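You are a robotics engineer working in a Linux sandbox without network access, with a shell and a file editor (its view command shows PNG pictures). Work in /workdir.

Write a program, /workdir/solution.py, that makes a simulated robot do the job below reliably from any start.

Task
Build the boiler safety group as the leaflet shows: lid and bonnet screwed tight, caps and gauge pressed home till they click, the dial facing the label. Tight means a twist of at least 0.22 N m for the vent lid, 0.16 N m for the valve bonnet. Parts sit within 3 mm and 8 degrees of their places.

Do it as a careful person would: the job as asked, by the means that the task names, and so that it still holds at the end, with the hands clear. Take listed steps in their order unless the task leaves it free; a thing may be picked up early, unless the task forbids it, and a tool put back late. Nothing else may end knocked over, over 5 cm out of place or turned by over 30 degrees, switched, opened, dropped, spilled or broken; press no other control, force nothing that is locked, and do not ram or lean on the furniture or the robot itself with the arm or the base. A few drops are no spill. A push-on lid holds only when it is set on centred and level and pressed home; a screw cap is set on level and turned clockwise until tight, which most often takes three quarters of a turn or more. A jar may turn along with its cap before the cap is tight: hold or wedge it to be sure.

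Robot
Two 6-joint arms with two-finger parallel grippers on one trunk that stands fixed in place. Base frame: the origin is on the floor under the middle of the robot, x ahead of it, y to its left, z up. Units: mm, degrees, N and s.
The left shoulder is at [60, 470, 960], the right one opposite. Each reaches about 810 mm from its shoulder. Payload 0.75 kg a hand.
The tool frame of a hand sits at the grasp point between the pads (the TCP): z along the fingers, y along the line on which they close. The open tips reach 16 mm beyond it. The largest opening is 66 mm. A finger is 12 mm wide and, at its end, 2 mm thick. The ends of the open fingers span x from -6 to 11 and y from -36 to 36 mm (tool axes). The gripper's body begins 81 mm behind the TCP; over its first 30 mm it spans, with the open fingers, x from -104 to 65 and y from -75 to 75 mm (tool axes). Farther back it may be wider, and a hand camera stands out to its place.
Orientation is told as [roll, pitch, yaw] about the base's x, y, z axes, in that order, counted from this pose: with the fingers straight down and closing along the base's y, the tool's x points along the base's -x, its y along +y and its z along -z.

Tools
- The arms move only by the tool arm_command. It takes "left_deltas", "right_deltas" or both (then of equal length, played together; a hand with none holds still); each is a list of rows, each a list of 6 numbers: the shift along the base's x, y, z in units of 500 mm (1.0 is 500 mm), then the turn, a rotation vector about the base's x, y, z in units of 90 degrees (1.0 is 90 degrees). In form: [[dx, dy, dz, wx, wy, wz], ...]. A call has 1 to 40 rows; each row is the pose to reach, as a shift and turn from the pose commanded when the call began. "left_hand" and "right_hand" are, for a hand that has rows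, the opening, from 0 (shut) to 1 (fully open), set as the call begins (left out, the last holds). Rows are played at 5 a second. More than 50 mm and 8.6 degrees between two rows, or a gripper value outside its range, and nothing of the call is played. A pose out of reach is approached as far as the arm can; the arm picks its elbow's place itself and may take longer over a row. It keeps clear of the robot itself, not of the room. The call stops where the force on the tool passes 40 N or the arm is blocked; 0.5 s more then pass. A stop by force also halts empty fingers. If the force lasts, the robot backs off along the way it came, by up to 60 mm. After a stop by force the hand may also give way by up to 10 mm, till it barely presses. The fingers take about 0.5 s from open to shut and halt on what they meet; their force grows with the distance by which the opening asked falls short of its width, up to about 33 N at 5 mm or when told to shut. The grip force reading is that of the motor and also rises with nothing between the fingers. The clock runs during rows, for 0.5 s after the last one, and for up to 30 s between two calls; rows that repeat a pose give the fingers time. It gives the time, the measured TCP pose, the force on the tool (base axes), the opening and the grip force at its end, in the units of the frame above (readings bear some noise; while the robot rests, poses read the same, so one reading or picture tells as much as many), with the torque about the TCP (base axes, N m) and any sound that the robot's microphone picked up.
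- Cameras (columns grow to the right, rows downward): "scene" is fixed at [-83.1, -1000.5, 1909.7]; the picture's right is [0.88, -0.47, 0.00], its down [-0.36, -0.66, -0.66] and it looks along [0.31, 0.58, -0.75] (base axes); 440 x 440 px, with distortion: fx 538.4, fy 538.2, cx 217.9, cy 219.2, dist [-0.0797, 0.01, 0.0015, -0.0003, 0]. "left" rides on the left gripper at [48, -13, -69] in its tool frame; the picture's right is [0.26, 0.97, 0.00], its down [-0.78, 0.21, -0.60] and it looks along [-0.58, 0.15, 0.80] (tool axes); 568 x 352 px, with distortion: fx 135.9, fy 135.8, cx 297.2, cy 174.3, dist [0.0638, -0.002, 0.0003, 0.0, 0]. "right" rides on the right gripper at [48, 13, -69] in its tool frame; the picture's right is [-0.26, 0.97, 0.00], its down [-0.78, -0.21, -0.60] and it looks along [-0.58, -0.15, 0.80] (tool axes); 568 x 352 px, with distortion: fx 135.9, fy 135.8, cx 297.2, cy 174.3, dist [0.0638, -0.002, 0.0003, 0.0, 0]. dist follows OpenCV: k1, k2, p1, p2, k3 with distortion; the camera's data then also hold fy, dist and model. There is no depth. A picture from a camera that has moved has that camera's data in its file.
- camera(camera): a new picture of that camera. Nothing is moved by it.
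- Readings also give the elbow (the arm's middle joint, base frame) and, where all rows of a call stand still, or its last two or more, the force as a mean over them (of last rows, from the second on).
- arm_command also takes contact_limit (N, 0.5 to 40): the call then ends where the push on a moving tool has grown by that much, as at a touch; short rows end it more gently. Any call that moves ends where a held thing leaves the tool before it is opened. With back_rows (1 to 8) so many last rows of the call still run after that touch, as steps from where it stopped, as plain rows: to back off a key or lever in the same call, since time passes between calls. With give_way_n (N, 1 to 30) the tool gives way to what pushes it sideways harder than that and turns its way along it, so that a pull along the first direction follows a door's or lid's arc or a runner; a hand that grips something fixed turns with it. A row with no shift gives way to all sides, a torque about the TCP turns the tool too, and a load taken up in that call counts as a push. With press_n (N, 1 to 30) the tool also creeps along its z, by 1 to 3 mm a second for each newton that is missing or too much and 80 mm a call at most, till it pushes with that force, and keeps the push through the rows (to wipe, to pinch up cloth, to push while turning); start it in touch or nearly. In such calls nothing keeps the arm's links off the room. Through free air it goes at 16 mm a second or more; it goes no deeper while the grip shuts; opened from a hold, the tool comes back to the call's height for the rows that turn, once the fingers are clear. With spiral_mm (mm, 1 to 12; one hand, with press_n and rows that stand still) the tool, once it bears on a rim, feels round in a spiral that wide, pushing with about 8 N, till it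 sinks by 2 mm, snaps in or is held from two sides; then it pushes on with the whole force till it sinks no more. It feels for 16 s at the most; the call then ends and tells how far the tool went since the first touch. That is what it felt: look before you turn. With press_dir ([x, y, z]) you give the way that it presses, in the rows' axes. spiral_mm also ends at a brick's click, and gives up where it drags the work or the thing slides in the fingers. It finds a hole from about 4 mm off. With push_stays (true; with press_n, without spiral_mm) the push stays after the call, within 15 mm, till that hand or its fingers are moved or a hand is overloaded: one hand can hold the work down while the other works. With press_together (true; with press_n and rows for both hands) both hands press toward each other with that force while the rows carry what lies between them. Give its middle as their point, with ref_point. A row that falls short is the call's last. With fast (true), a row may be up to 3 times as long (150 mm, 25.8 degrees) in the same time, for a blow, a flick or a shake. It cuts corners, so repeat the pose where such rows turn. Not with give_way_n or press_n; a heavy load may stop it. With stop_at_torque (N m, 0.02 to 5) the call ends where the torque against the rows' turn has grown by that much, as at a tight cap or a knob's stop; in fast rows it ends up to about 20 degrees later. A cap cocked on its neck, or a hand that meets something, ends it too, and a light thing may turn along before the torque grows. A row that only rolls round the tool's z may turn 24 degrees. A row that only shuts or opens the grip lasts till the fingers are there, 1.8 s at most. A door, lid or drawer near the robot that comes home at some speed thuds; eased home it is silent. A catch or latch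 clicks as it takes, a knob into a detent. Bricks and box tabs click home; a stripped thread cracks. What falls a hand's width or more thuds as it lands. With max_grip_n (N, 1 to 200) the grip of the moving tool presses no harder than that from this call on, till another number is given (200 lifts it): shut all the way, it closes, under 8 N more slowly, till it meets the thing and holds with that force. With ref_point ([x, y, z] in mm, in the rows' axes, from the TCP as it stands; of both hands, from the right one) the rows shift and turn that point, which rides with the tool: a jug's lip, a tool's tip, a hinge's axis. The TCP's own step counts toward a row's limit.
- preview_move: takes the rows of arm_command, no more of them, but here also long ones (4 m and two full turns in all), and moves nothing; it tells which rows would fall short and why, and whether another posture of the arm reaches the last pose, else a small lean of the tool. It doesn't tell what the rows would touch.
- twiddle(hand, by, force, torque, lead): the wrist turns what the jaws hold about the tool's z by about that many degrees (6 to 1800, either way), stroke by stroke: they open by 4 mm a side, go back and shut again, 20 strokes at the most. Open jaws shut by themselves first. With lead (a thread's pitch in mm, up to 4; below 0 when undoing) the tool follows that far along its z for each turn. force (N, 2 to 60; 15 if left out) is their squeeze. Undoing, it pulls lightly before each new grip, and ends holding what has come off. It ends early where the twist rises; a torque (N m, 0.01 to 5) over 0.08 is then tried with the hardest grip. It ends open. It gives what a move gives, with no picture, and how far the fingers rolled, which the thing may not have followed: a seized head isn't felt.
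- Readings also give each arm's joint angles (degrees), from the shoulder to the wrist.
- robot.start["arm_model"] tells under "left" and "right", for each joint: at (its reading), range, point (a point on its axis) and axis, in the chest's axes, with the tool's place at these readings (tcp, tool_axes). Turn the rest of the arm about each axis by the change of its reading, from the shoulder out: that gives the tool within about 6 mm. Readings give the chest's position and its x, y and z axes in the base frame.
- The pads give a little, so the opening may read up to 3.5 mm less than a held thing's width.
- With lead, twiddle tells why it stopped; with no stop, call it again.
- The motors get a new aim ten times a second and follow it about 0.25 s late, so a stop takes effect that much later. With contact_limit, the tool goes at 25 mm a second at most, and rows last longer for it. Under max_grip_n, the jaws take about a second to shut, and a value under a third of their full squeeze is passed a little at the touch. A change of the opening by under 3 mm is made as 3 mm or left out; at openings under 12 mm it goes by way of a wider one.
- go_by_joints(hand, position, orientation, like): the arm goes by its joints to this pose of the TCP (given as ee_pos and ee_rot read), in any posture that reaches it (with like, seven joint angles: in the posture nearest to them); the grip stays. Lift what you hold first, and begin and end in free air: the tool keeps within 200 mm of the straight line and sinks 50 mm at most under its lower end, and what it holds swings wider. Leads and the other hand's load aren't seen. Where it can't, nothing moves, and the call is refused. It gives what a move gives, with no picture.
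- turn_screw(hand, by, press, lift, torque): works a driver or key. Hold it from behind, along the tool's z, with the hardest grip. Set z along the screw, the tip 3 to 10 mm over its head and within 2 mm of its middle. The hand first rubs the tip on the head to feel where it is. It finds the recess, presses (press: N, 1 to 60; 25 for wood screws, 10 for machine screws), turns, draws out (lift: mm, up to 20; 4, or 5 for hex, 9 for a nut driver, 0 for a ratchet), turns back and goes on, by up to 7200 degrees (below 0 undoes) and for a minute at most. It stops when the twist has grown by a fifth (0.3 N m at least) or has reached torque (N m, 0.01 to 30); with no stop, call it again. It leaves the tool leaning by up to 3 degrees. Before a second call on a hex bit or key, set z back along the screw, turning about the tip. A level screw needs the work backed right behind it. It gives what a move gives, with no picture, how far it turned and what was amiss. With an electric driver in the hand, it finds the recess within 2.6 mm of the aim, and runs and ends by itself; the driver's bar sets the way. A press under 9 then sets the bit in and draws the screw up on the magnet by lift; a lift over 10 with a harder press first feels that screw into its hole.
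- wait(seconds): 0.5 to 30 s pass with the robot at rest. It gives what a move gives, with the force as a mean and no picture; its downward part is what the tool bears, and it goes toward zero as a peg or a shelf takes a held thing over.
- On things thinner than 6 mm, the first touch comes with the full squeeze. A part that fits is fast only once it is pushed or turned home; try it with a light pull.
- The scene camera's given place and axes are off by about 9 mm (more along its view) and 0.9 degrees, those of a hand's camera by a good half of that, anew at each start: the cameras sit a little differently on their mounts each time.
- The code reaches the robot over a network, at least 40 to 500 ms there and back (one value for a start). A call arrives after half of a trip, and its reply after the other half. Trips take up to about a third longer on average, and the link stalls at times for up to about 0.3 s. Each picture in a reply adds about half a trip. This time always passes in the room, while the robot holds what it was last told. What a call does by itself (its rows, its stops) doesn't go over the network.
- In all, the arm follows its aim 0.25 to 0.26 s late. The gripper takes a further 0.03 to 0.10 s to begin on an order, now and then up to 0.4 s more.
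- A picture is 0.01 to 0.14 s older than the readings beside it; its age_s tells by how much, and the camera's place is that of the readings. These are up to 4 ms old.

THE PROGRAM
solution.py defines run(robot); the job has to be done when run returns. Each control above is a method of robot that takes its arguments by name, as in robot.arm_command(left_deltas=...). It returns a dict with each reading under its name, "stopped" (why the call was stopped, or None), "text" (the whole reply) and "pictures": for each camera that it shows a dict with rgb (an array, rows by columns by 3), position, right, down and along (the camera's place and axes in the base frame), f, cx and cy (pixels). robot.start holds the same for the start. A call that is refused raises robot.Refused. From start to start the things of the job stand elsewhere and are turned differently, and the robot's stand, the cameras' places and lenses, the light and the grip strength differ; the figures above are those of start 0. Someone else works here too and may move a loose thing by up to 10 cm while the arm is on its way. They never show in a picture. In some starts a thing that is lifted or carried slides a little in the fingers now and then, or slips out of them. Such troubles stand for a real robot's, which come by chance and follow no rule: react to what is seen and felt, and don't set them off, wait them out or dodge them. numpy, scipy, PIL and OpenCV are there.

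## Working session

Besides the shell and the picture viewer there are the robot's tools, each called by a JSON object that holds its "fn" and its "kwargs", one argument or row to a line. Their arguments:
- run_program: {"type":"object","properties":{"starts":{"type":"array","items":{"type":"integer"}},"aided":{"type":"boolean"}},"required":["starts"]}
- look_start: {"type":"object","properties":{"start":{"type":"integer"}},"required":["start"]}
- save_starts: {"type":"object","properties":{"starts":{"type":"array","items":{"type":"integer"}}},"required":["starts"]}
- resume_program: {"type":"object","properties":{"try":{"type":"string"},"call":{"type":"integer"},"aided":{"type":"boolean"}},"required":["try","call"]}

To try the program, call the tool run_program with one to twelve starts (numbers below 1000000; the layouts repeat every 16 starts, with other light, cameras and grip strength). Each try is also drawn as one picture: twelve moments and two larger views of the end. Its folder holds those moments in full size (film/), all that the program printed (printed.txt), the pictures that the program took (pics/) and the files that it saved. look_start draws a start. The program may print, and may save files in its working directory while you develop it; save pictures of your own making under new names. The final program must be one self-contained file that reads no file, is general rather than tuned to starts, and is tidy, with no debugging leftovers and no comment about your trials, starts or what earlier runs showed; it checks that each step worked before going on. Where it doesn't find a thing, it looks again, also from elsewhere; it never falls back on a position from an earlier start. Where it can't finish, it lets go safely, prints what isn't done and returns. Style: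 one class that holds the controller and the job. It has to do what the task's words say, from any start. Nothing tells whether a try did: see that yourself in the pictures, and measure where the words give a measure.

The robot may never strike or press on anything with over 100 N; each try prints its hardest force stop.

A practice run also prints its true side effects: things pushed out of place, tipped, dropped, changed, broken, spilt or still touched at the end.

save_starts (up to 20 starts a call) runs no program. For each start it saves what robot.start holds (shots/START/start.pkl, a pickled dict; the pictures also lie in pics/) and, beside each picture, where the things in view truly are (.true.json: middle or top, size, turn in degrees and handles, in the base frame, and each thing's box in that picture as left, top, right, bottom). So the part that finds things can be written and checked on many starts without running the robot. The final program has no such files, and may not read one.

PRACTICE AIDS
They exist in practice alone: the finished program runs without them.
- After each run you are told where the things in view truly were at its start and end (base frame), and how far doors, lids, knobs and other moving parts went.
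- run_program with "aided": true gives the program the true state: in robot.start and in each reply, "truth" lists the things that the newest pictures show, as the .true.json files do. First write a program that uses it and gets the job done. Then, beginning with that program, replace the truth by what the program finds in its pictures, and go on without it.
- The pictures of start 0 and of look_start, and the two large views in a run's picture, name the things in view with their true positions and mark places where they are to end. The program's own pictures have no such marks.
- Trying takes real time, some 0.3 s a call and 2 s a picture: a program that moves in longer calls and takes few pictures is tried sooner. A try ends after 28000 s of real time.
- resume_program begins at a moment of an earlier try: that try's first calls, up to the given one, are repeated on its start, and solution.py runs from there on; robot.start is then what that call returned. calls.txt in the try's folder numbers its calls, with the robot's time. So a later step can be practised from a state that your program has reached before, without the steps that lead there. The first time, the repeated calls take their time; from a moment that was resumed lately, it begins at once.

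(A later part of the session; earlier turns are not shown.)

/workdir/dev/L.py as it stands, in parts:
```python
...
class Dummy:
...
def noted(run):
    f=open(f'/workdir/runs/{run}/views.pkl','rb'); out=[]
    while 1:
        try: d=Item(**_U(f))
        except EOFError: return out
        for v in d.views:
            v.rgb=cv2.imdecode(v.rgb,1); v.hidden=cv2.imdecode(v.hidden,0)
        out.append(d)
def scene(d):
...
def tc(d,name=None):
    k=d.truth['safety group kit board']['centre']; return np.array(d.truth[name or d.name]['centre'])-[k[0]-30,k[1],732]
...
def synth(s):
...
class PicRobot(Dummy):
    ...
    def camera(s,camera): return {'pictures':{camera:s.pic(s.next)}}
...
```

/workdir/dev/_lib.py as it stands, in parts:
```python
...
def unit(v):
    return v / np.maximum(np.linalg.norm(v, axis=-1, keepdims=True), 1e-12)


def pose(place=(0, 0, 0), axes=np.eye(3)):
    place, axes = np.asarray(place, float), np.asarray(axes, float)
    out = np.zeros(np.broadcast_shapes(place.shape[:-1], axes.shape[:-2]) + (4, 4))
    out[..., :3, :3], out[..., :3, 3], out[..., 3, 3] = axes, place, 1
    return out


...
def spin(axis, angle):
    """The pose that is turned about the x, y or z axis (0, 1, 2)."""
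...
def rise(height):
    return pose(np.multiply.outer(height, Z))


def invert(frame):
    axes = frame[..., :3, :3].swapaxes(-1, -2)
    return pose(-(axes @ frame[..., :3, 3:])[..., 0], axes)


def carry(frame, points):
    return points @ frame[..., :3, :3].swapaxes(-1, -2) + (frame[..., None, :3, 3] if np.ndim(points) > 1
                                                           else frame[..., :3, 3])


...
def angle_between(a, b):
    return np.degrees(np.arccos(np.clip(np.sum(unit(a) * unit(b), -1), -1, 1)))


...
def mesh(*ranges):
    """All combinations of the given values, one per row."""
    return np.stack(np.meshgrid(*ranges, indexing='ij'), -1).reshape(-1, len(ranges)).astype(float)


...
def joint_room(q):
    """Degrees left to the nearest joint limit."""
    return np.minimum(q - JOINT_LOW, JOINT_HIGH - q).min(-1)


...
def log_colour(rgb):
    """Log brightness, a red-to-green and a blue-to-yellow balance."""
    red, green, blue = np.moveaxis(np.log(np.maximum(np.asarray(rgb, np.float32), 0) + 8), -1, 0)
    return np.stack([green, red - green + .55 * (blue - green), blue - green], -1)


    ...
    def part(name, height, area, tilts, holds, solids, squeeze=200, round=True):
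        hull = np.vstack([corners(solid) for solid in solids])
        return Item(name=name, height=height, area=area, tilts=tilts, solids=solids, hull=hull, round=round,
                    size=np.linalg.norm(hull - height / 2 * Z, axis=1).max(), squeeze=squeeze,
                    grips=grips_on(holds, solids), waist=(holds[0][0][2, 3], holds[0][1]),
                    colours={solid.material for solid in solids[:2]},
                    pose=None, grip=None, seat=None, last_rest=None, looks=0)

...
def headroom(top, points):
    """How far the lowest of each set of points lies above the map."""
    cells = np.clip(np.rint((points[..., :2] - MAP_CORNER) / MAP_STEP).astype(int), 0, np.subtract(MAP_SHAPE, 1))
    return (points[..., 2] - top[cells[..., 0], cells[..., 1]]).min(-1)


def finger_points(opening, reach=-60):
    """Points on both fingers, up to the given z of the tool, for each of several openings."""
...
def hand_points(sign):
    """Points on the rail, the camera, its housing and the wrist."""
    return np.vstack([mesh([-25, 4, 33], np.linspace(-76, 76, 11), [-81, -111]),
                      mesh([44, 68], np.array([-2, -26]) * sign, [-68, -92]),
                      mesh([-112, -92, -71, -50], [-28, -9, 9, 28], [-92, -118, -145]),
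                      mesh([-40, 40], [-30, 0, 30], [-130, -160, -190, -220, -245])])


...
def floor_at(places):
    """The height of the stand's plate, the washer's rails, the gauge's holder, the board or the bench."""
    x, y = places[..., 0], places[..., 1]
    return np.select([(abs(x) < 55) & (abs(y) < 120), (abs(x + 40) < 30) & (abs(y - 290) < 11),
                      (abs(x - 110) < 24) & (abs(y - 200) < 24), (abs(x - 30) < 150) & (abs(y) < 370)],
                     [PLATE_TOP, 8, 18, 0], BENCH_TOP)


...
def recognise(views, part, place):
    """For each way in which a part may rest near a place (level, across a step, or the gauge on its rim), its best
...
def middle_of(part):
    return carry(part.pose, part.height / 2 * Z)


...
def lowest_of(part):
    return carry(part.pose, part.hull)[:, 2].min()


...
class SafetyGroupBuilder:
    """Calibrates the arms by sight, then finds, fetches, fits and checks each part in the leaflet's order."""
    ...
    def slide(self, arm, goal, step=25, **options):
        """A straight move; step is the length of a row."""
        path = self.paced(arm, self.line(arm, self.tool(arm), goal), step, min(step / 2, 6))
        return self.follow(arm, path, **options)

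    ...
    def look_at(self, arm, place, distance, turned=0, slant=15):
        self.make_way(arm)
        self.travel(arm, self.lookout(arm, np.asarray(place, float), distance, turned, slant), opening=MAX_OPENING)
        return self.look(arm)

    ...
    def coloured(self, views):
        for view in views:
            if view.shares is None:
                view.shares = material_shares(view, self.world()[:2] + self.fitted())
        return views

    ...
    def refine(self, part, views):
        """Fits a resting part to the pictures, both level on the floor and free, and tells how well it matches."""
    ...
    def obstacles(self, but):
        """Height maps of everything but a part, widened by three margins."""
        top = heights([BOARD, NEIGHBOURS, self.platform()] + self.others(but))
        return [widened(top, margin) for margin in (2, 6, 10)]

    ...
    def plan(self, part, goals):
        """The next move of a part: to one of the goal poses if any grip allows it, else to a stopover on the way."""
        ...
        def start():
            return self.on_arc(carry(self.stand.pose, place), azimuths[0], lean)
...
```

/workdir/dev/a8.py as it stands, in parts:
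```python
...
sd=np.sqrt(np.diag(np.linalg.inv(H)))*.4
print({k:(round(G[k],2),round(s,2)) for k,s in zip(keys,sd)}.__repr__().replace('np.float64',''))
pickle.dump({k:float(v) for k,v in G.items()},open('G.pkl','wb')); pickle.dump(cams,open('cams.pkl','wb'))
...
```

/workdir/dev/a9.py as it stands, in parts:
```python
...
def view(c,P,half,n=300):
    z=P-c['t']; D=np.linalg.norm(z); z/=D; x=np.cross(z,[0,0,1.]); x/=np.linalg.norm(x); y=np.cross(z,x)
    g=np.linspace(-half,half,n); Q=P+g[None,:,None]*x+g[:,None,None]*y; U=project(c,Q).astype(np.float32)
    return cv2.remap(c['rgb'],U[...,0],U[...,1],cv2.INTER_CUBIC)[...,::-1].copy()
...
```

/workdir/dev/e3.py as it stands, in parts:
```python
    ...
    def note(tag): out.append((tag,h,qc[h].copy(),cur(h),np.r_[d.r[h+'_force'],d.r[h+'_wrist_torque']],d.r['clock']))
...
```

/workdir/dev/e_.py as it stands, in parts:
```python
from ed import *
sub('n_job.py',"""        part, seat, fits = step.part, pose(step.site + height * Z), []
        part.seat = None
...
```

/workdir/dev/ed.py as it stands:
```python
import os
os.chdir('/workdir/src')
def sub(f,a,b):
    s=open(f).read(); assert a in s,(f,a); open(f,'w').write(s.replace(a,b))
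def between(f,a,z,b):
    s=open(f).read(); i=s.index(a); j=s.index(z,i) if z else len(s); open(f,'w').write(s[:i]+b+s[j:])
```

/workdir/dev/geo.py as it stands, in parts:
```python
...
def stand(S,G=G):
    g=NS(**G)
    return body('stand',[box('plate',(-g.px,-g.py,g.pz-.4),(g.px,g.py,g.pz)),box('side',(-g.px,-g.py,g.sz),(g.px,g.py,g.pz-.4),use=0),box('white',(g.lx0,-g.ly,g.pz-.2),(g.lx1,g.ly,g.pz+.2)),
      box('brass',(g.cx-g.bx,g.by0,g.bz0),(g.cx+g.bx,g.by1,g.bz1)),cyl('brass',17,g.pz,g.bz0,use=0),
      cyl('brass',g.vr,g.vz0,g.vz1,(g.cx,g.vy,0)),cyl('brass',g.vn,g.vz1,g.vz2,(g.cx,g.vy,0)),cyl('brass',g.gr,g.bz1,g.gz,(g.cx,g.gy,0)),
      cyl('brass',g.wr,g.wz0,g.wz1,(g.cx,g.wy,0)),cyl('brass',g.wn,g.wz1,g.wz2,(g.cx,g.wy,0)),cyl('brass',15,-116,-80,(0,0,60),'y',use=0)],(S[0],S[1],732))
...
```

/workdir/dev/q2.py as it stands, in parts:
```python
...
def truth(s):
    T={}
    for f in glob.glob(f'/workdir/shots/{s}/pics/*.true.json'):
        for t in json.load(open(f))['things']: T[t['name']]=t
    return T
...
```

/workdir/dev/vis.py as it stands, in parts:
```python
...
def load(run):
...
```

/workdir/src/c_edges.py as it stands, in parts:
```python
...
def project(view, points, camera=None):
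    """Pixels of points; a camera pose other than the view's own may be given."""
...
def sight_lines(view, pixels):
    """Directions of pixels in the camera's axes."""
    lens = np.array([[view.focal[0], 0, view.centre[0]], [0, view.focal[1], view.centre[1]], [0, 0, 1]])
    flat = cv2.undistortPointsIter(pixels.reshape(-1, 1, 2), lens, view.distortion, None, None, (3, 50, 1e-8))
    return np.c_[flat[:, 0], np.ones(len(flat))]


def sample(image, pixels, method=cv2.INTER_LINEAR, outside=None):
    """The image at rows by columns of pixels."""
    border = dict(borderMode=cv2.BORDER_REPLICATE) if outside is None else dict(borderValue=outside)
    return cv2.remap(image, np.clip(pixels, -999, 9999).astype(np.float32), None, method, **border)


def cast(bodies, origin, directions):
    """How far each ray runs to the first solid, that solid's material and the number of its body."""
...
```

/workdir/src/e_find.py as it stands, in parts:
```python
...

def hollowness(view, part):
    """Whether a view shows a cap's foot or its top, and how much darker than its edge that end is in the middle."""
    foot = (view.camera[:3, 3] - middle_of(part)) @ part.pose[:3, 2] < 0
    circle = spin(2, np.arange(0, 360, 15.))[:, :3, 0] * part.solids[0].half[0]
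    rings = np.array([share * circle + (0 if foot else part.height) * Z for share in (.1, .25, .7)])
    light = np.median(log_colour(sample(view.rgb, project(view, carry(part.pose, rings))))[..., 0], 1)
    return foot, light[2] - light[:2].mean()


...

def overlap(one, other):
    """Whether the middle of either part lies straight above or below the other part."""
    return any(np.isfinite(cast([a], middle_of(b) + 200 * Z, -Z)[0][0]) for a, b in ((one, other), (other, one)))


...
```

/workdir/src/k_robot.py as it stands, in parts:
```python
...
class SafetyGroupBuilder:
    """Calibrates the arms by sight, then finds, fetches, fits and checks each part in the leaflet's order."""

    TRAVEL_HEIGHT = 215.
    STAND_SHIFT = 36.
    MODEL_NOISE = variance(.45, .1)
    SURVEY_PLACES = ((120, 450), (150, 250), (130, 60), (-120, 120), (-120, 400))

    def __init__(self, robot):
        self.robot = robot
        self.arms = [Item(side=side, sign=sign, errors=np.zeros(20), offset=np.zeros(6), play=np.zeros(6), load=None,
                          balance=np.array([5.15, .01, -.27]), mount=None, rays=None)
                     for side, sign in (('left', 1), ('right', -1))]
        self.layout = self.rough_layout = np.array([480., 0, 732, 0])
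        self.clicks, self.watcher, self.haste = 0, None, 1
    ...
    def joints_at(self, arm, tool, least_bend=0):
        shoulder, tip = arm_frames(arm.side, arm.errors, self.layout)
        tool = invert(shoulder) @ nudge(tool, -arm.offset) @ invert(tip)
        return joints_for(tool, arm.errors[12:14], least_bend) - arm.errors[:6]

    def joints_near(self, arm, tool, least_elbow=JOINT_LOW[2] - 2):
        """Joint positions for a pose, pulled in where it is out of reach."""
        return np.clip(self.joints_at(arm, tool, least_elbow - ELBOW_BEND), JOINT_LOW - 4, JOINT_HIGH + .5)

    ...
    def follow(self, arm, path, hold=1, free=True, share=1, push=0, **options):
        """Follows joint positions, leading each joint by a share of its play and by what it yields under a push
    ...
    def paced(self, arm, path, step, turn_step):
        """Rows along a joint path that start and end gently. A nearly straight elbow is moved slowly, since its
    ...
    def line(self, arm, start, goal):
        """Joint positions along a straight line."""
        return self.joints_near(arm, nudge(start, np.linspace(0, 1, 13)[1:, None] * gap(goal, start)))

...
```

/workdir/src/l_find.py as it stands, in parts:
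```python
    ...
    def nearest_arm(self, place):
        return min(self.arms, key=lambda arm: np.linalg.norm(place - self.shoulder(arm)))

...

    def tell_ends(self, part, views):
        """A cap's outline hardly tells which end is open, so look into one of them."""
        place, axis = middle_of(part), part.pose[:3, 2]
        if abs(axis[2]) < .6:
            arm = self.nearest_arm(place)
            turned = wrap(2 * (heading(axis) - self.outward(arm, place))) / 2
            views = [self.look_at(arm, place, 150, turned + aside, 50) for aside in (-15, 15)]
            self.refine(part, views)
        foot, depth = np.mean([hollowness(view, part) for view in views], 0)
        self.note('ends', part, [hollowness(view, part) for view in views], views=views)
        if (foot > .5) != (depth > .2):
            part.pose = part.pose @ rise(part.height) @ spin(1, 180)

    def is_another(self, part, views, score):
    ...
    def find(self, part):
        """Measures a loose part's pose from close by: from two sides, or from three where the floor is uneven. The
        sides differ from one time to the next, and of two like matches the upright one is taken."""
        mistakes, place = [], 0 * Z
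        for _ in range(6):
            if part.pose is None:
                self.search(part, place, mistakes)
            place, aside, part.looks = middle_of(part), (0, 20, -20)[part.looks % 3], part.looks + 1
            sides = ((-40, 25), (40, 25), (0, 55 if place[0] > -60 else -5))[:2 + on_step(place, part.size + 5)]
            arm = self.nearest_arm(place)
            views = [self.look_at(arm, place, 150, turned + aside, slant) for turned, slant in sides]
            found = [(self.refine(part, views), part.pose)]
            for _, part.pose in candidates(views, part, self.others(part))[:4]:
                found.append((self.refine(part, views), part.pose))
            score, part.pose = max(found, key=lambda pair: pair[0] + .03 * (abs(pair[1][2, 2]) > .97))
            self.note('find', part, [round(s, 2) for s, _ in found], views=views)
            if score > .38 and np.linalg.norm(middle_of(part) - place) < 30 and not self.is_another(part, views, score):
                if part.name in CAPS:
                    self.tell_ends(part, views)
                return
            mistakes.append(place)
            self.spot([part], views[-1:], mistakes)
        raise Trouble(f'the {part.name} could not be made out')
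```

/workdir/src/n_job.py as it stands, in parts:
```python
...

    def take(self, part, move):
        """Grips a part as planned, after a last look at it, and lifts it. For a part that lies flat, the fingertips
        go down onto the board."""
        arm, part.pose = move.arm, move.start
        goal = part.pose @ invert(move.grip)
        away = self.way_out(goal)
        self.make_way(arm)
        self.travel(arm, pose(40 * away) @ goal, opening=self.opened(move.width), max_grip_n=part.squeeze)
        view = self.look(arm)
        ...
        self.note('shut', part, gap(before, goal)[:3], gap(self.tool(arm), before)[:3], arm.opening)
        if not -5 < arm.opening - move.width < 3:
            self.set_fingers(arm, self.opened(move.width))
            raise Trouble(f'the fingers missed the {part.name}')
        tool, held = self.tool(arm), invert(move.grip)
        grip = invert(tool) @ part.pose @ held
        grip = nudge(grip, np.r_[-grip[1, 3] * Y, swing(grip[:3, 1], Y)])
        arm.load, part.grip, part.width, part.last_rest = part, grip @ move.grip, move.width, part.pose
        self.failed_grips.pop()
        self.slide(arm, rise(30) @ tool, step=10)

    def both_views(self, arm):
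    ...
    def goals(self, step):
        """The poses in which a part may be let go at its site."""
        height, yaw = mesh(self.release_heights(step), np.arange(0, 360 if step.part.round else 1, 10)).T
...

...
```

View /workdir/v/a.png

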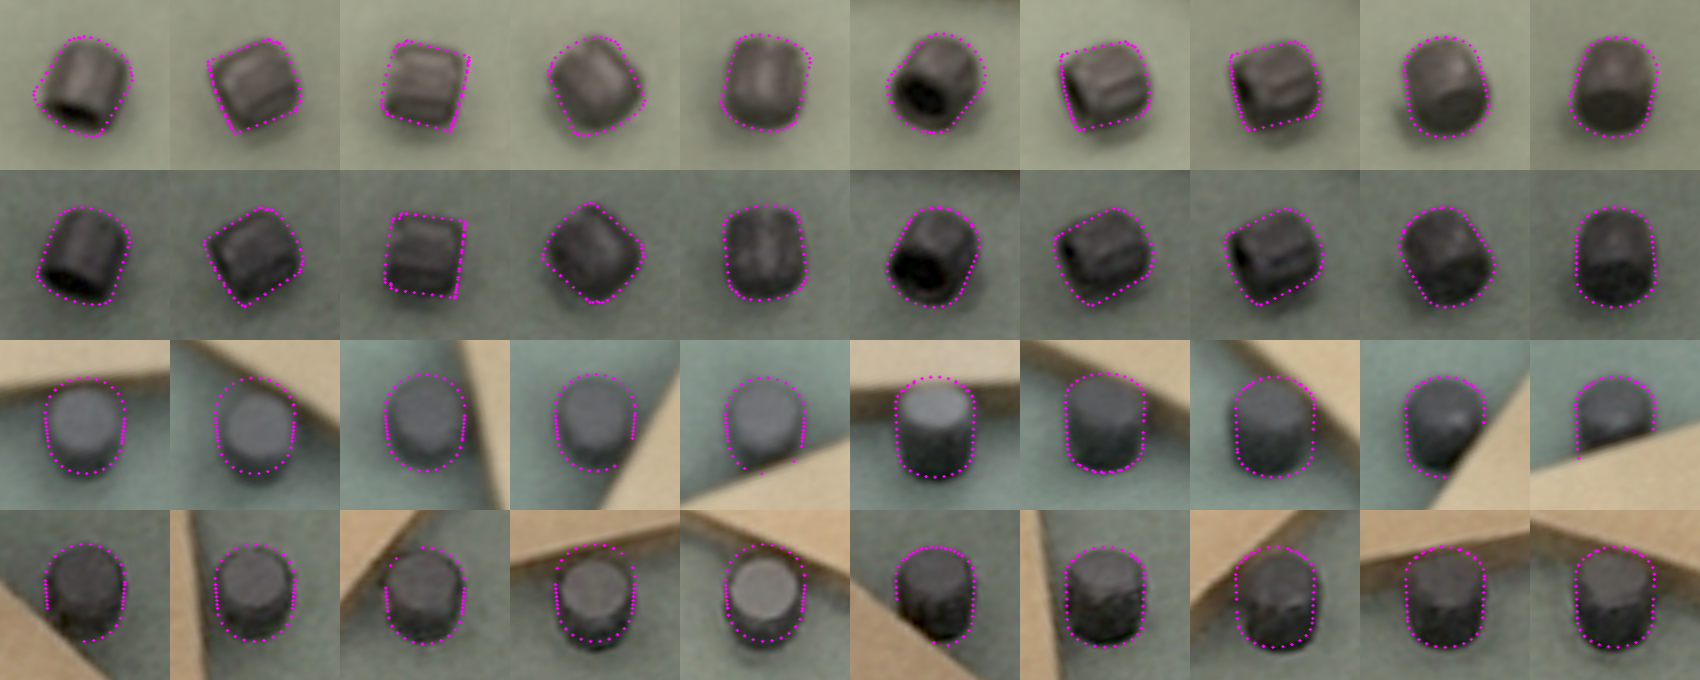

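```bash
cd /workdir/dev; sed -n '/^def cast/,/^def sample/p' ../src/c_edges.py | head -60; cat > z26.py <<'E'
from L import *
def shading(view, part):
    eye, middle = view.camera[:3, 3], middle_of(part)
    ahead = unit(middle - eye); right = unit(np.cross(ahead, Z + .01 * X))
    rays = middle - eye + mesh(*[np.linspace(-1, 1, 31) * part.size] * 2) @ np.array([right, np.cross(ahead, right)])
    reach = cast([part], eye, rays)[0]
    inside = cv2.erode(np.uint8(np.isfinite(reach)).reshape(31, 31), np.ones((5, 5))).ravel() > 0
    points = eye + reach[inside, None] * rays[inside]
    local = carry(invert(part.pose), points)
    radial=np.hypot(local[:,0],local[:,1]); R=part.solids[0].half[0]
    end = radial < R-1.25
    side = unit(local * [1, 1, 0])[:, :2] * ~end[:, None]
    light = log_colour(sample(view.rgb, project(view, points[None]),cv2.INTER_CUBIC))[0,:, 0]
    A=np.c_[np.ones(len(end)), end, side, side[:,0]*side[:,1], side[:,0]**2-side[:,1]**2, (radial<.55*R)]
    res=light-A@np.linalg.lstsq(A,light,rcond=None)[0]
    return 1-res.var()/(light.var()+.002)
r=Dummy(); r.start=pickle.load(open('/workdir/shots/2/start.pkl','rb')); b=SafetyGroupBuilder(r); b.note=lambda *a,**k:None
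def rate(V,g,P,HV):
    H=sorted(recognise(HV,g,P),key=lambda p:-abs(p[1][2,2])); up=H[0][1]; ly=[f for s,f in H if abs(f[2,2])<.01][0]; out=[]
    for v in V:
        row=[]
        for f in (up,ly):
            B=[]
            for ff in (f,f@rise(g.height)@spin(1,180)):
                g.pose=ff; g.pose=rise(floor_at(middle_of(g))-lowest_of(g))@ff; B.append((b.refine(g,[v]),shading(v,g)))
            row.append(np.max(B,0))
        out.append(row[0]-row[1])
    return np.array(out)
if sys.argv[1]=='a':
  for run in ('057_start222','057_start206','057_start209','057_start165'):
    N=noted(run); V=[]
    for d in N: scene(d); V+=d.views
    for n,p in b.parts.items(): p.pose=d.poses.get(n)
    b.stand.pose=d.stand; g=b.parts['vent cap']; b.coloured(V); o=rate(V,g,tc(d),[V[1],V[3]]); print(run,d.truth['vent cap']['tilt'],'\n',o.T,o.mean(0),flush=True)
else:
  for d in pickle.load(open('caps.pkl','rb')):
    if d['name']!='vent cap' and d['tilt']<10: continue
    V=[Item(**v) for v in d['views']]
    for v in V:
        v.rgb=v.rgb.astype(np.float32); v.shares=None; v.arm=Item(rays=sight_lines(v,mesh(np.arange(.5,352,2),np.arange(.5,568,2))[:,::-1].copy()))
    for n,p in b.parts.items(): p.pose=d['poses'].get(n)
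    b.stand.pose=d['stand']; g=b.parts[d['name']]; b.coloured(V); o=rate(V,g,d['P'],V)
    print(d['run'][:3],d['run'][9:],d['name'][:5],'%3d'%d['tilt'],o.mean(0),o[:,1],flush=True)
E
timeout 570 python z26.py a > a.out 2>&1 & timeout 570 python z26.py b > b.out 2>&1; wait; cat a.out; sort -k3,3 -k4,4n b.out
```

```text
def cast(bodies, origin, directions):
    """How far each ray runs to the first solid, that solid's material and the number of its body."""
    solids = [(solid, body.pose @ solid.pose, k) for k, body in enumerate(bodies) for solid in body.solids]
    back = invert(np.array([frame for _, frame, _ in solids]))
    half = np.array([solid.half for solid, _, _ in solids])[:, None]
    is_round, bore = (np.array([getattr(solid, key) for solid, _, _ in solids])[:, None] for key in ('round', 'bore'))
    start = carry(back, np.reshape(origin, (-1, 3)))
    way = np.reshape(directions, (-1, 3)) @ back[:, :3, :3].swapaxes(1, 2)
    way = np.where(abs(way) < 1e-7, 1e-7, way)
    one, other = (-half - start) / way, (half - start) / way
    low, high = np.minimum(one, other), np.maximum(one, other)
    a, b, c = (u[..., 0] * v[..., 0] + u[..., 1] * v[..., 1] for u, v in ((way, way), (start, way), (start, start)))
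    outer, inner = (np.sqrt(np.maximum(b * b - a * (c - radius ** 2), 0)) for radius in (half[..., 0], bore))
    near = np.maximum(np.where(is_round, (-b - outer) / a, np.maximum(low[..., 0], low[..., 1])), low[..., 2])
    far = np.minimum(np.where(is_round, (outer - b) / a, np.minimum(high[..., 0], high[..., 1])), high[..., 2])
    near = np.where(abs(near * a + b) < inner, (inner - b) / a, near)
    reach = np.where((near < far) & (near > 0), near, np.inf)
    first, reach = reach.argmin(0), reach.min(0)
    hit = np.isfinite(reach)
    return (reach, np.where(hit, np.array([solid.material for solid, _, _ in solids])[first], MATERIAL['room']),
            np.where(hit, np.array([k for _, _, k in solids])[first], -1))


def outline(solid, eye, spacing):
    """Points on a solid's silhouette, its direction there and a way out of the solid, in the solid's frame."""
    half, lines, pieces = solid.half, [], []
    if solid.round:
        count = int(np.clip(2 * np.pi * half[0] / spacing, 12, 70))
        angles = (np.arange(count) + .5) * 2 * np.pi / count
        ring = np.c_[np.cos(angles), np.sin(angles), np.zeros(count)]
        for end in (-1, 1):
            seen = end * eye[2] > half[2]
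            out = ring[(ring @ eye > half[0]) != seen]
            pieces.append((out * half[0] + end * half[2] * Z, np.cross(Z, out), out + end * Z))
            out = ring[((ring @ eye < solid.bore) != seen) & (solid.bore > 0)]
            pieces.append((out * solid.bore + end * half[2] * Z, np.cross(Z, out), end * Z - out))
        if np.hypot(*eye[:2]) > half[0]:
            for side in (-1, 1):
                out = turn(Z * (heading(eye) + side * np.degrees(np.arccos(half[0] / np.hypot(*eye[:2])))))[:, 0]
                lines.append((out * half[0], 2, out))
    else:
        for i, j, k in ((0, 1, 2), (1, 2, 0), (2, 0, 1)):
            for u, v in ((-1, -1), (-1, 1), (1, -1), (1, 1)):
                if (u * eye[i] > half[i]) != (v * eye[j] > half[j]):
                    out = u * np.eye(3)[i] + v * np.eye(3)[j]
                    lines.append((out * half, k, out))
    for middle, k, out in lines:
        count = int(min(2 * half[k] / spacing + .6, 80))
        along = np.tile(np.eye(3)[k], (count, 1))
        points = middle + along * (half[k] * ((2 * np.arange(count)[:, None] + 1) / max(count, 1) - 1))
        pieces.append((points, along, np.tile(out, (count, 1))))
    return [np.vstack(column) for column in zip(*pieces)] if pieces else [np.zeros((0, 3))] * 3


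def edge_points(view, points, along, out):
    """Edge points with their outward normals in space and in the picture, and the pixels per mm across them."""
    normal = unit(np.cross(points - view.camera[:3, 3], along))
    normal *= np.sign(np.sum(normal * out, 1))[:, None]
    pixel = project(view, points)
    across = unit((project(view, points + .01 * unit(along)) - pixel)[:, ::-1] * [1, -1])
057_start222 90 
 [[ 0.03 -0.12 -0.02 -0.03  0.08 -0.05  0.01 -0.09 -0.08 -0.03]
 [ 0.01 -0.2  -0.03 -0.27 -0.06  0.06 -0.07 -0.14 -0.25 -0.24]] [-0.03 -0.12]
057_start206 90 
 [[-0.09 -0.13 -0.02 -0.11  0.06 -0.12 -0.08 -0.06 -0.11 -0.03]
 [-0.17 -0.22 -0.13 -0.22 -0.16 -0.08 -0.14 -0.22 -0.26 -0.3 ]] [-0.07 -0.19]
057_start209 0 
 [[ 0.    0.06  0.    0.12  0.17  0.    0.08 -0.05  0.07  0.21]
 [ 0.04  0.07  0.16  0.17  0.18 -0.03 -0.17 -0.12 -0.26 -0.21]] [ 0.07 -0.02]
057_start165 0 
 [[ 0.11  0.01  0.09  0.05  0.02  0.07  0.05 -0.03  0.09  0.01]
 [ 0.15  0.25  0.41 -0.04  0.04  0.29  0.08 -0.2  -0.05 -0.08]] [0.05 0.08]
035 174 valve  32 [ 0.05 -0.03] [-0.17  0.11]
037 160 valve  90 [-0.31 -0.6 ] [-0.7 -0.5]
037 160 valve 180 [0.24 0.08] [ 0.16 -0.01]
035 160 vent    0 [0.14 0.09] [0.03 0.16]
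035 161 vent    0 [0.08 0.06] [-0.26  0.39]
035 162 vent    0 [0.17 0.16] [-0.03  0.34]
035 164 vent    0 [0.17 0.21] [0.17 0.25]
035 165 vent    0 [0.06 0.25] [0.31 0.19]
035 167 vent    0 [0.14 0.18] [0.05 0.3 ]
035 168 vent    0 [0.19 0.27] [0.41 0.13]
035 171 vent    0 [0.16 0.13] [0.2  0.07]
035 172 vent    0 [0.18 0.36] [0.47 0.24]
037 160 vent    0 [0.16 0.16] [0.03 0.29]
039 166 vent    0 [0.17 0.27] [0.43 0.11]
039 169 vent    0 [0.16 0.26] [0.05 0.46]
039 170 vent    0 [0.16 0.33] [0.44 0.23]
039 175 vent    0 [0.19 0.32] [0.48 0.16]
039 183 vent    0 [0.18 0.  ] [ 0.02 -0.01]
039 187 vent    0 [0.19 0.28] [0.43 0.13]
041 179 vent    0 [0.15 0.23] [0.07 0.39]
041 185 vent    0 [0.17 0.18] [0.   0.35]
041 188 vent    0 [0.2  0.19] [0.4  0.09 0.08]
041 189 vent    0 [0.16 0.3 ] [0.48 0.12]
041 191 vent    0 [ 0.1  -0.06] [ 0.02 -0.14]
041 191 vent    0 [0.18 0.37] [0.48 0.27]
041 191 vent    0 [0.18 0.39] [0.58 0.19]
050 209 vent    0 [ 0.03 -0.  ] [-0.21  0.21]
050 209 vent    0 [0.05 0.15] [0.01 0.29]
035 174 vent   90 [-0.12 -0.24] [-0.19 -0.29]
037 160 vent   90 [-0.13 -0.26] [-0.28 -0.24]
037 160 vent   90 [-0.14 -0.11] [-0.06 -0.15]
044 206 vent   90 [ 0.04 -0.09] [-0.13 -0.04]
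055 222 vent   90 [-0.05 -0.12] [-0.06 -0.18]
055 222 vent   90 [-0.06 -0.11] [-0.14 -0.09]
055 222 vent   90 [-0.09 -0.21] [-0.17 -0.26]
055 222 vent   90 [-0.12 -0.21] [-0.24 -0.19]
037 160 vent  180 [0.14 0.11] [ 0.34 -0.13]
```

```bash
cd /workdir/dev; cat > e1.py <<'E'
from ed import *
sub('e_find.py','''def hollowness(view, part):''','''def shading(view, part):
    """How much of the light and dark on a cap is explained by a flat end and a round wall."""
    eye, middle = view.camera[:3, 3], middle_of(part)
    ahead = unit(middle - eye)
    right = unit(np.cross(ahead, Z + .01 * X))
    rays = middle - eye + mesh(*[np.linspace(-1, 1, 31) * part.size] * 2) @ np.array([right, np.cross(ahead, right)])
    reach = cast([part], eye, rays)[0]
    inside = cv2.erode(np.uint8(np.isfinite(reach)).reshape(31, 31), np.ones((5, 5))).ravel() > 0
    points = eye + reach[inside, None] * rays[inside]
    local = carry(invert(part.pose), points)[:, :2] / part.solids[0].half[0]
    radius = np.linalg.norm(local, axis=1)
    x, y = unit(local).T * (radius > .85)
    terms = np.c_[radius > .85, radius <= .85, radius < .55, x, y, x * y, x * x - y * y]
    light = log_colour(sample(view.rgb, project(view, points[None]), cv2.INTER_CUBIC))[0, :, 0]
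    return 1 - np.var(light - terms @ np.linalg.lstsq(terms, light, rcond=None)[0]) / (light.var() + .002)


def hollowness(view, part):''')
sub('e_find.py','''def overlap(one, other):''','''def flipped(part, frame):
    return frame @ rise(part.height) @ spin(1, 180)


def overlap(one, other):''')
sub('l_find.py','''            part.pose = part.pose @ rise(part.height) @ spin(1, 180)
''','''            part.pose = flipped(part, part.pose)
''')
sub('l_find.py','''    def tell_ends(self, part, views):''','''    def tell_rest(self, part, views):
        """A cap's outline is much the same however it rests, so its shading is judged too, picture by picture.
        In doubt, it is seen from further sides."""
        def match(frame, view):
            part.pose = frame
            return self.refine(part, [view]) + shading(view, part)

        def matches(view):
            return [max(match(frame, view), match(flipped(part, frame), view)) for frame in rests]
        place = middle_of(part)
        rests = [frame for _, frame in recognise(views, part, place)]
        rows = [matches(view) for view in views]
        for turned in (-80, 80, 0):
            if np.diff(np.sort(np.sum(rows, 0)))[-1] < .25:
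                rows.append(matches(self.look_at(self.nearest_arm(place), place, 150, turned, 25)))
        part.pose = rests[np.sum(rows, 0).argmax()]
        self.refine(part, views)
        self.note('rest', part, np.array([angle_between(f[:3, 2], Z) for f in rests]), [round(s, 2) for s in np.sum(rows, 0)], len(rows))

    def tell_ends(self, part, views):''')
sub('l_find.py','''                    self.tell_ends(part, views)
''','''                    self.tell_rest(part, views)
                    self.tell_ends(part, views)
''')
sub('n_job.py','''        self.failed_grips.pop()
        self.slide(arm, rise(30) @ tool, step=10)
''','''        self.failed_grips.pop()
        self.slide(arm, self.lifted(arm), step=10)
''')
sub('n_job.py','''    def take(self, part, move):''','''    def lifted(self, arm):
        """Where a part that was just gripped is lifted to. One near the bench's edge is drawn in over the board, as
        far as there is room."""
        tool, part, tools = self.tool(arm), arm.load, []
        points = np.vstack([carry(part.grip, part.hull), finger_points(arm.opening), hand_points(arm.sign)])
        return tool

    def take(self, part, move):''')
E
python e1.py; cat > z27.py <<'E'
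from L import *
r=Dummy(); r.start=pickle.load(open('/workdir/shots/2/start.pkl','rb')); b=SafetyGroupBuilder(r)
class Stop(Exception): pass
def prep(V):
    for v in V:
        v.rgb=v.rgb.astype(np.float32); v.shares=None; v.arm=Item(rays=sight_lines(v,mesh(np.arange(.5,352,2),np.arange(.5,568,2))[:,::-1].copy()))
    return b.coloured(V)
last=[]; b.note=lambda t,p,*a,**k:last.append(a)
if sys.argv[1]=='a':
  for run in ('057_start222','057_start206','057_start209','057_start165'):
    N=noted(run); V=[]
    for d in N: scene(d); V+=d.views
    for n,p in b.parts.items(): p.pose=d.poses.get(n)
    b.stand.pose=d.stand; g=b.parts['vent cap']; b.coloured(V); b.look_at=lambda a,p,d,t,s:V[t//40+2]
    for pair in ((1,3),(0,2),(2,4)):
        g.pose=pose(tc(d)-7*Z); t=time.time(); b.tell_rest(g,[V[k] for k in pair]); print(run,d.truth['vent cap']['tilt'],*last[-1],g.pose[:3,2],middle_of(g)-tc(d),'%.1fs'%(time.time()-t),flush=True)
else:
  for d in pickle.load(open('caps.pkl','rb')):
    if d['name']=='spring collar': continue
    for n,p in b.parts.items(): p.pose=d['poses'].get(n)
    b.stand.pose=d['stand']; g=b.parts[d['name']]; V=prep([Item(**v) for v in d['views']]); g.pose=pose(d['P']-g.height/2*Z)
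    b.look_at=lambda a,p,d,t,s:V[int(t>0)]
    b.tell_rest(g,V); print(d['run'][:3],d['run'][9:],d['name'][:5],'%3d'%d['tilt'],'%3.0f'%angle_between(g.pose[:3,2],Z),*last[-1],middle_of(g)-d['P'],flush=True)
E
timeout 570 python z27.py a > a.out 2>&1 & timeout 570 python z27.py b > b.out 2>&1; wait; cat a.out; sort -k3,3 -k4,4n b.out | sed 's/np.float64//g'
```

```text
057_start222 90 [90.  0.] [np.float64(2.66), np.float64(2.05)] 2 [0.31 0.95 0.  ] [-1.23  2.    0.12] 0.5s
057_start222 90 [90.  0.] [np.float64(3.12), np.float64(2.78)] 2 [ 0.15  0.99 -0.  ] [-0.12  2.98  0.34] 0.4s
057_start222 90 [90.  0.] [np.float64(2.39), np.float64(2.73)] 2 [-0.05 -0.07  1.  ] [-1.45  3.6  -1.28] 0.5s
057_start206 90 [90.  0.] [np.float64(2.72), np.float64(2.04)] 2 [ 0.09  1.   -0.  ] [-0.96  1.95  0.15] 0.3s
057_start206 90 [90.  0.] [np.float64(3.08), np.float64(2.64)] 2 [0.19 0.98 0.  ] [-0.12  3.14  0.37] 0.3s
057_start206 90 [90.  0.] [np.float64(2.82), np.float64(2.5)] 2 [-0.17 -0.99 -0.  ] [-0.65  2.93  0.02] 0.3s
057_start209 0 [ 0. 90. 30.] [np.float64(2.13), np.float64(1.7), np.float64(1.59)] 2 [0.02 0.05 1.  ] [ 0.31  0.96 -0.46] 0.6s
057_start209 0 [90. 30.  0.] [np.float64(1.86), np.float64(1.59), np.float64(2.31)] 2 [0. 0. 1.] [-0.04  2.09  0.56] 0.6s
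057_start209 0 [90. 30.  0.] [np.float64(2.4), np.float64(1.57), np.float64(2.75)] 2 [ 0.02 -0.02  1.  ] [ 0.44  2.   -1.45] 0.4s
057_start165 0 [90.  0.] [np.float64(1.95), np.float64(2.23)] 2 [-0. -0.  1.] [-0.72 -0.29  0.55] 0.3s
057_start165 0 [90.  0.] [np.float64(1.91), np.float64(2.85)] 2 [-0.  0.  1.] [-0.51 -0.21  0.49] 0.3s
057_start165 0 [90.  0.] [np.float64(1.55), np.float64(2.08)] 2 [-0. -0.  1.] [-0.63 -0.12  0.58] 0.4s
037 160 valve   0   0 [ 0. 30. 90.] [(3.34), (1.88), (2.05)] 2 [-0.65 -0.71 -0.02]
035 174 valve  32  25 [30.  0. 90.] [(2.87), (2.57), (2.49)] 2 [-0.55 -0.42  0.97]
037 160 valve  90  89 [90.  0.] [(3.12), (1.37)] 2 [-0.66 -0.93  0.23]
037 160 valve 180   1 [ 0. 90.] [(2.42), (1.71)] 2 [-0.36 -0.43  0.44]
035 160 vent    0   2 [ 0. 90. 30.] [(3.16), (2.68), (2.01)] 2 [-0.18  0.84 -0.46]
035 161 vent    0  11 [90. 30.  0.] [(1.71), (1.53), (2.0)] 2 [-0.75 -0.09  2.4 ]
035 162 vent    0   0 [ 0. 90.] [(2.9), (2.2)] 2 [0.16 0.18 0.54]
035 164 vent    0   0 [ 0. 90. 30.] [(3.25), (2.48), (1.95)] 2 [-0.23  0.68  0.51]
035 165 vent    0   0 [90.  0.] [(1.92), (2.61)] 2 [-0.91  0.21  0.56]
035 167 vent    0   0 [ 0. 90. 30.] [(3.11), (2.47), (2.12)] 2 [0.13 0.79 0.46]
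035 168 vent    0   0 [ 0. 90.] [(3.26), (2.31)] 2 [-0.71  0.84  0.52]
035 171 vent    0   0 [ 0. 90.] [(2.93), (2.29)] 2 [0.2  0.41 0.55]
035 172 vent    0   0 [ 0. 90. 30.] [(3.21), (2.1), (1.94)] 2 [-0.54  0.74  0.52]
037 160 vent    0   0 [ 0. 90. 30.] [(3.22), (2.59), (1.61)] 2 [-0.    0.72  0.52]
039 166 vent    0   0 [ 0. 90.] [(3.08), (2.18)] 2 [-0.66  0.8   0.56]
039 169 vent    0   4 [ 0. 90.] [(3.06), (2.23)] 2 [-0.57  1.38 -0.92]
039 170 vent    0   0 [ 0. 90. 30.] [(2.93), (1.95), (1.77)] 2 [-0.66  0.76  0.54]
039 175 vent    0   0 [ 0. 90.] [(2.93), (1.92)] 2 [-0.02  0.54  0.41]
039 183 vent    0   4 [ 0. 90. 30.] [(2.69), (2.27), (2.11)] 2 [ 0.62  0.98 -0.25]
039 187 vent    0   2 [ 0. 90.] [(3.06), (2.13)] 2 [ 0.51  0.59 -0.11]
041 179 vent    0   4 [ 0. 90.] [(2.72), (1.93)] 2 [0.17 0.43 0.07]
041 185 vent    0   3 [ 0. 90.] [(3.06), (2.3)] 2 [-0.2   0.42 -0.99]
041 188 vent    0   1 [ 0. 90. 30.] [(4.51), (3.32), (2.74)] 3 [-0.75  0.68 -0.23]
041 189 vent    0   0 [ 0. 90.] [(3.14), (2.23)] 2 [0.7  0.65 0.47]
041 191 vent    0   0 [ 0. 90.] [(4.15), (3.85)] 3 [0.48 0.11 0.47]
041 191 vent    0   3 [ 0. 90.] [(2.83), (1.7)] 2 [0.34 0.67 0.04]
041 191 vent    0   4 [ 0. 90.] [(2.77), (1.65)] 2 [ 0.24  0.75 -0.3 ]
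050 209 vent    0   9 [90.  0. 30.] [(1.94), (2.39), (1.69)] 2 [-0.85  0.22  2.49]
050 209 vent    0  90 [90.  0. 30.] [(5.22), (5.06), (4.14)] 5 [-0.58 -0.09  1.3 ]
035 174 vent   90  90 [90.  0.] [(2.69), (2.0)] 2 [-0.27  0.9   0.  ]
037 160 vent   90  90 [90.  0.] [(2.65), (1.9)] 2 [-0.21  1.34  0.38]
037 160 vent   90  90 [90.  0.] [(2.77), (2.26)] 2 [0.04 0.56 0.31]
044 206 vent   90  90 [90.  0.] [(6.06), (5.7)] 5 [-0.99  1.35  0.2 ]
055 222 vent   90  86 [90.  0.] [(4.28), (3.9)] 3 [-0.28  0.67 -3.24]
055 222 vent   90  90 [90.  0.] [(2.68), (2.1)] 2 [-1.21  1.94  0.15]
055 222 vent   90  90 [90.  0.] [(2.89), (2.56)] 2 [ 0.01 -0.29  0.07]
055 222 vent   90  90 [90.  0.] [(2.99), (2.33)] 2 [ 0.07  0.28 -0.01]
037 160 vent  180   0 [ 0. 90.] [(2.45), (1.96)] 2 [-0.18  1.17  0.8 ]
```

```bash
cd /workdir/dev; cat > e1.py <<'E'
from ed import *
between('l_find.py','''    def tell_rest(self''','''    def tell_ends(self''','''    def tell_rest(self, part, views):
        """A cap's outline is much the same however it rests, so its shading is judged too, picture by picture.
        In doubt, it is seen from further sides."""
        def match(frame, view):
            part.pose = frame
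            return self.refine(part, [view]) + shading(view, part)
        place, seen = middle_of(part), list(views)
        for sides in ((), (-80, 0, 80)):
            seen += [self.look_at(self.nearest_arm(place), place, 150, turned, 25) for turned in sides]
            rests = [frame for _, frame in recognise(self.coloured(seen), part, place)]
            worth = [np.mean([max(match(frame, view), match(flipped(part, frame), view)) for view in seen])
                     for frame in rests]
            part.pose = rests[np.argmax(worth)]
            if np.diff(np.sort(worth))[-1] > .22:
                break
        self.refine(part, views)
        self.note('rest', part, np.array([angle_between(f[:3, 2], Z) for f in rests]), [round(float(s), 2) for s in worth], len(seen))

''')
between('n_job.py','''    def lifted(self''','''    def take(self''','''    def lift(self, arm):
        """Lifts a part that was just gripped. One near the bench's edge is drawn in over the board, as far as there
        is room for it and the hand."""
        part, tool = arm.load, rise(30) @ self.tool(arm)
        inward = np.arange(0, self.INNER_LINE - middle_of(part)[0], 5)
        tools = pose(inward[:, None] * (X + .5 * Z)) @ tool
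        points = np.vstack([carry(part.grip, part.hull), finger_points(part.width), hand_points(arm.sign)])
        if len(tools):
            free = headroom(self.obstacles(part)[2], carry(tools, points)) > 5
            tools = tools[np.cumprod(free & (joint_room(self.joints_at(arm, tools)) > 1)) > 0]
        path = np.vstack([self.line(arm, self.tool(arm), tool), *(self.joints_near(arm, on) for on in tools)])
        self.follow(arm, self.paced(arm, path, 10, 5))

''')
sub('n_job.py','self.slide(arm, self.lifted(arm), step=10)','self.lift(arm)')
sub('k_robot.py','''    STAND_SHIFT = 36.
''','''    STAND_SHIFT = 36.
    INNER_LINE = -75.
''')
E
python e1.py; cat > z28.py <<'E'
from L import *
for s in map(int,sys.argv[1:]):
    b=synth(s); out=f'{s} '
    for st in b.steps:
        p=st.part
        if p.pose is not None and middle_of(p)[0]<-80:
            m=b.plan(p,b.goals(st)); arm=m.arm; tool=m.start@invert(m.grip); p.pose=m.start
            arm.joints=b.joints_at(arm,tool); arm.load=p; p.grip=m.grip; p.width=m.width
            b.follow=lambda a,path,**k: setattr(b,'path',path)
            x=middle_of(p).round(); b.lift(arm); out+=f'{p.name[-7:]} {x[:2]} -> {(b.tool(arm,b.path[-1])[:3,3]-tool[:3,3]).round()} {len(b.path)} | '
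            arm.load=None
        p.seat=pose(st.site+st.home*Z)
    print(out,flush=True)
E
timeout 570 python z27.py a > a.out 2>&1 & timeout 570 python z28.py 0 1 2 3 4 5 6 7 8 9 10 11 12 13 14 15 > b.out 2>&1; wait; cat a.out b.out
```

```text
057_start222 90 [90.  0.] [1.33, 1.03] 2 [0.31 0.95 0.  ] [-1.23  2.    0.12] 0.5s
057_start222 90 [90.  0.] [1.53, 1.38] 5 [ 0.18  0.98 -0.  ] [-0.14  3.01  0.34] 1.0s
057_start222 90 [90.  0.] [1.25, 1.36] 5 [-0.05 -0.07  1.  ] [-1.43  3.61 -1.3 ] 1.1s
057_start206 90 [90.  0.] [1.36, 1.02] 2 [ 0.09  1.   -0.  ] [-0.96  1.95  0.15] 0.3s
057_start206 90 [90.  0.] [1.5, 1.3] 5 [0.19 0.98 0.  ] [-0.12  3.14  0.37] 1.4s
057_start206 90 [90.  0.] [1.17, 1.27] 5 [-0.06 -0.06  1.  ] [-0.13  3.94 -2.82] 1.0s
057_start209 0 [90.  0. 30.] [0.96, 1.19, 0.77] 5 [0.02 0.05 1.  ] [ 0.31  0.96 -0.46] 1.2s
057_start209 0 [90. 30.  0.] [0.93, 0.8, 1.16] 2 [0. 0. 1.] [-0.04  2.09  0.56] 0.4s
057_start209 0 [90. 30.  0.] [1.1, 0.73, 1.31] 5 [ 0.02 -0.02  1.  ] [ 0.44  2.   -1.45] 1.1s
057_start165 0 [90.  0.] [0.92, 1.18] 5 [-0. -0.  1.] [-0.76 -0.24  0.56] 0.9s
057_start165 0 [90.  0.] [0.95, 1.43] 2 [-0.  0.  1.] [-0.51 -0.21  0.49] 0.3s
057_start165 0 [90.  0.] [0.78, 1.04] 2 [-0. -0.  1.] [-0.63 -0.12  0.58] 0.4s
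0 float [-103.   96.] -> [25. -0. 43.] 7 | lve cap [-112. -155.] -> [35. -0. 48.] 8 | 
1 float [-137.  167.] -> [60. -0. 60.] 11 | spindle [-138. -122.] -> [60.  0. 60.] 11 |  collar [-115.  -76.] -> [35. -0. 48.] 8 | 
2  collar [ -96. -323.] -> [20.  0. 40.] 7 | lve cap [-119. -262.] -> [40.  0. 50.] 9 | 
3  collar [-110. -185.] -> [30.  0. 45.] 8 | 
4 float [-119.    7.] -> [40. -0. 50.] 9 | spring [-97. 102.] -> [20.  0. 40.] 7 |  collar [-144. -129.] -> [65.  0. 63.] 12 | 
5 ent cap [-132.  -11.] -> [55. -0. 57.] 11 | spring [ -91. -147.] -> [15.  0. 38.] 6 |  collar [ -85. -299.] -> [ 5.  0. 32.] 5 | lve cap [ -92. -231.] -> [15.  0. 38.] 6 | 
6 float [-147.  107.] -> [70. -0. 65.] 12 | spring [-100. -166.] -> [20.  0. 40.] 7 |  collar [-117.  -70.] -> [40.  0. 50.] 9 | 
7 spring [-109.  117.] -> [30. -0. 45.] 8 | lve cap [-103.  -79.] -> [25. -0. 42.] 7 | 
8 ent cap [-107.  179.] -> [30.  0. 45.] 8 | spindle [-131. -126.] -> [55.  0. 57.] 11 | lve cap [ -95. -343.] -> [15.  0. 38.] 6 | 
9 ent cap [-90. 111.] -> [10. -0. 35.] 6 | 
10 ent cap [-119.  278.] -> [40.  0. 50.] 9 | spindle [-86.   6.] -> [ 5. -0. 33.] 5 | 
11 float [-100.  239.] -> [20. -0. 40.] 7 | spindle [-115. -301.] -> [35.  0. 47.] 8 |  collar [-85. -99.] -> [ 5. -0. 32.] 5 | lve cap [-139. -173.] -> [60.  0. 60.] 11 | 
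12 float [-150.  154.] -> [70. -0. 65.] 12 | ent cap [-111.  242.] -> [35.  0. 48.] 8 | spindle [-108.  -65.] -> [30. -0. 45.] 8 |  collar [-134.   18.] -> [55.  0. 57.] 11 | 
13 float [-162.   51.] -> [85.  0. 72.] 14 | spindle [ -95. -290.] -> [15. -0. 38.] 6 | spring [ -81. -359.] -> [ 5.  0. 32.] 5 |  collar [-113.  -61.] -> [35. -0. 47.] 8 | lve cap [-104. -191.] -> [25.  0. 42.] 7 | 
14 ent cap [-94. 414.] -> [15.  0. 37.] 6 | spindle [-115.   23.] -> [30. -0. 45.] 8 | spring [ -84. -179.] -> [ 5. -0. 33.] 5 | lve cap [-131. -295.] -> [55.  0. 57.] 11 | 
15 float [-107.  203.] -> [30. -0. 45.] 8 | spindle [-177.  -67.] -> [-0. -0. 30.] 5 | 
```

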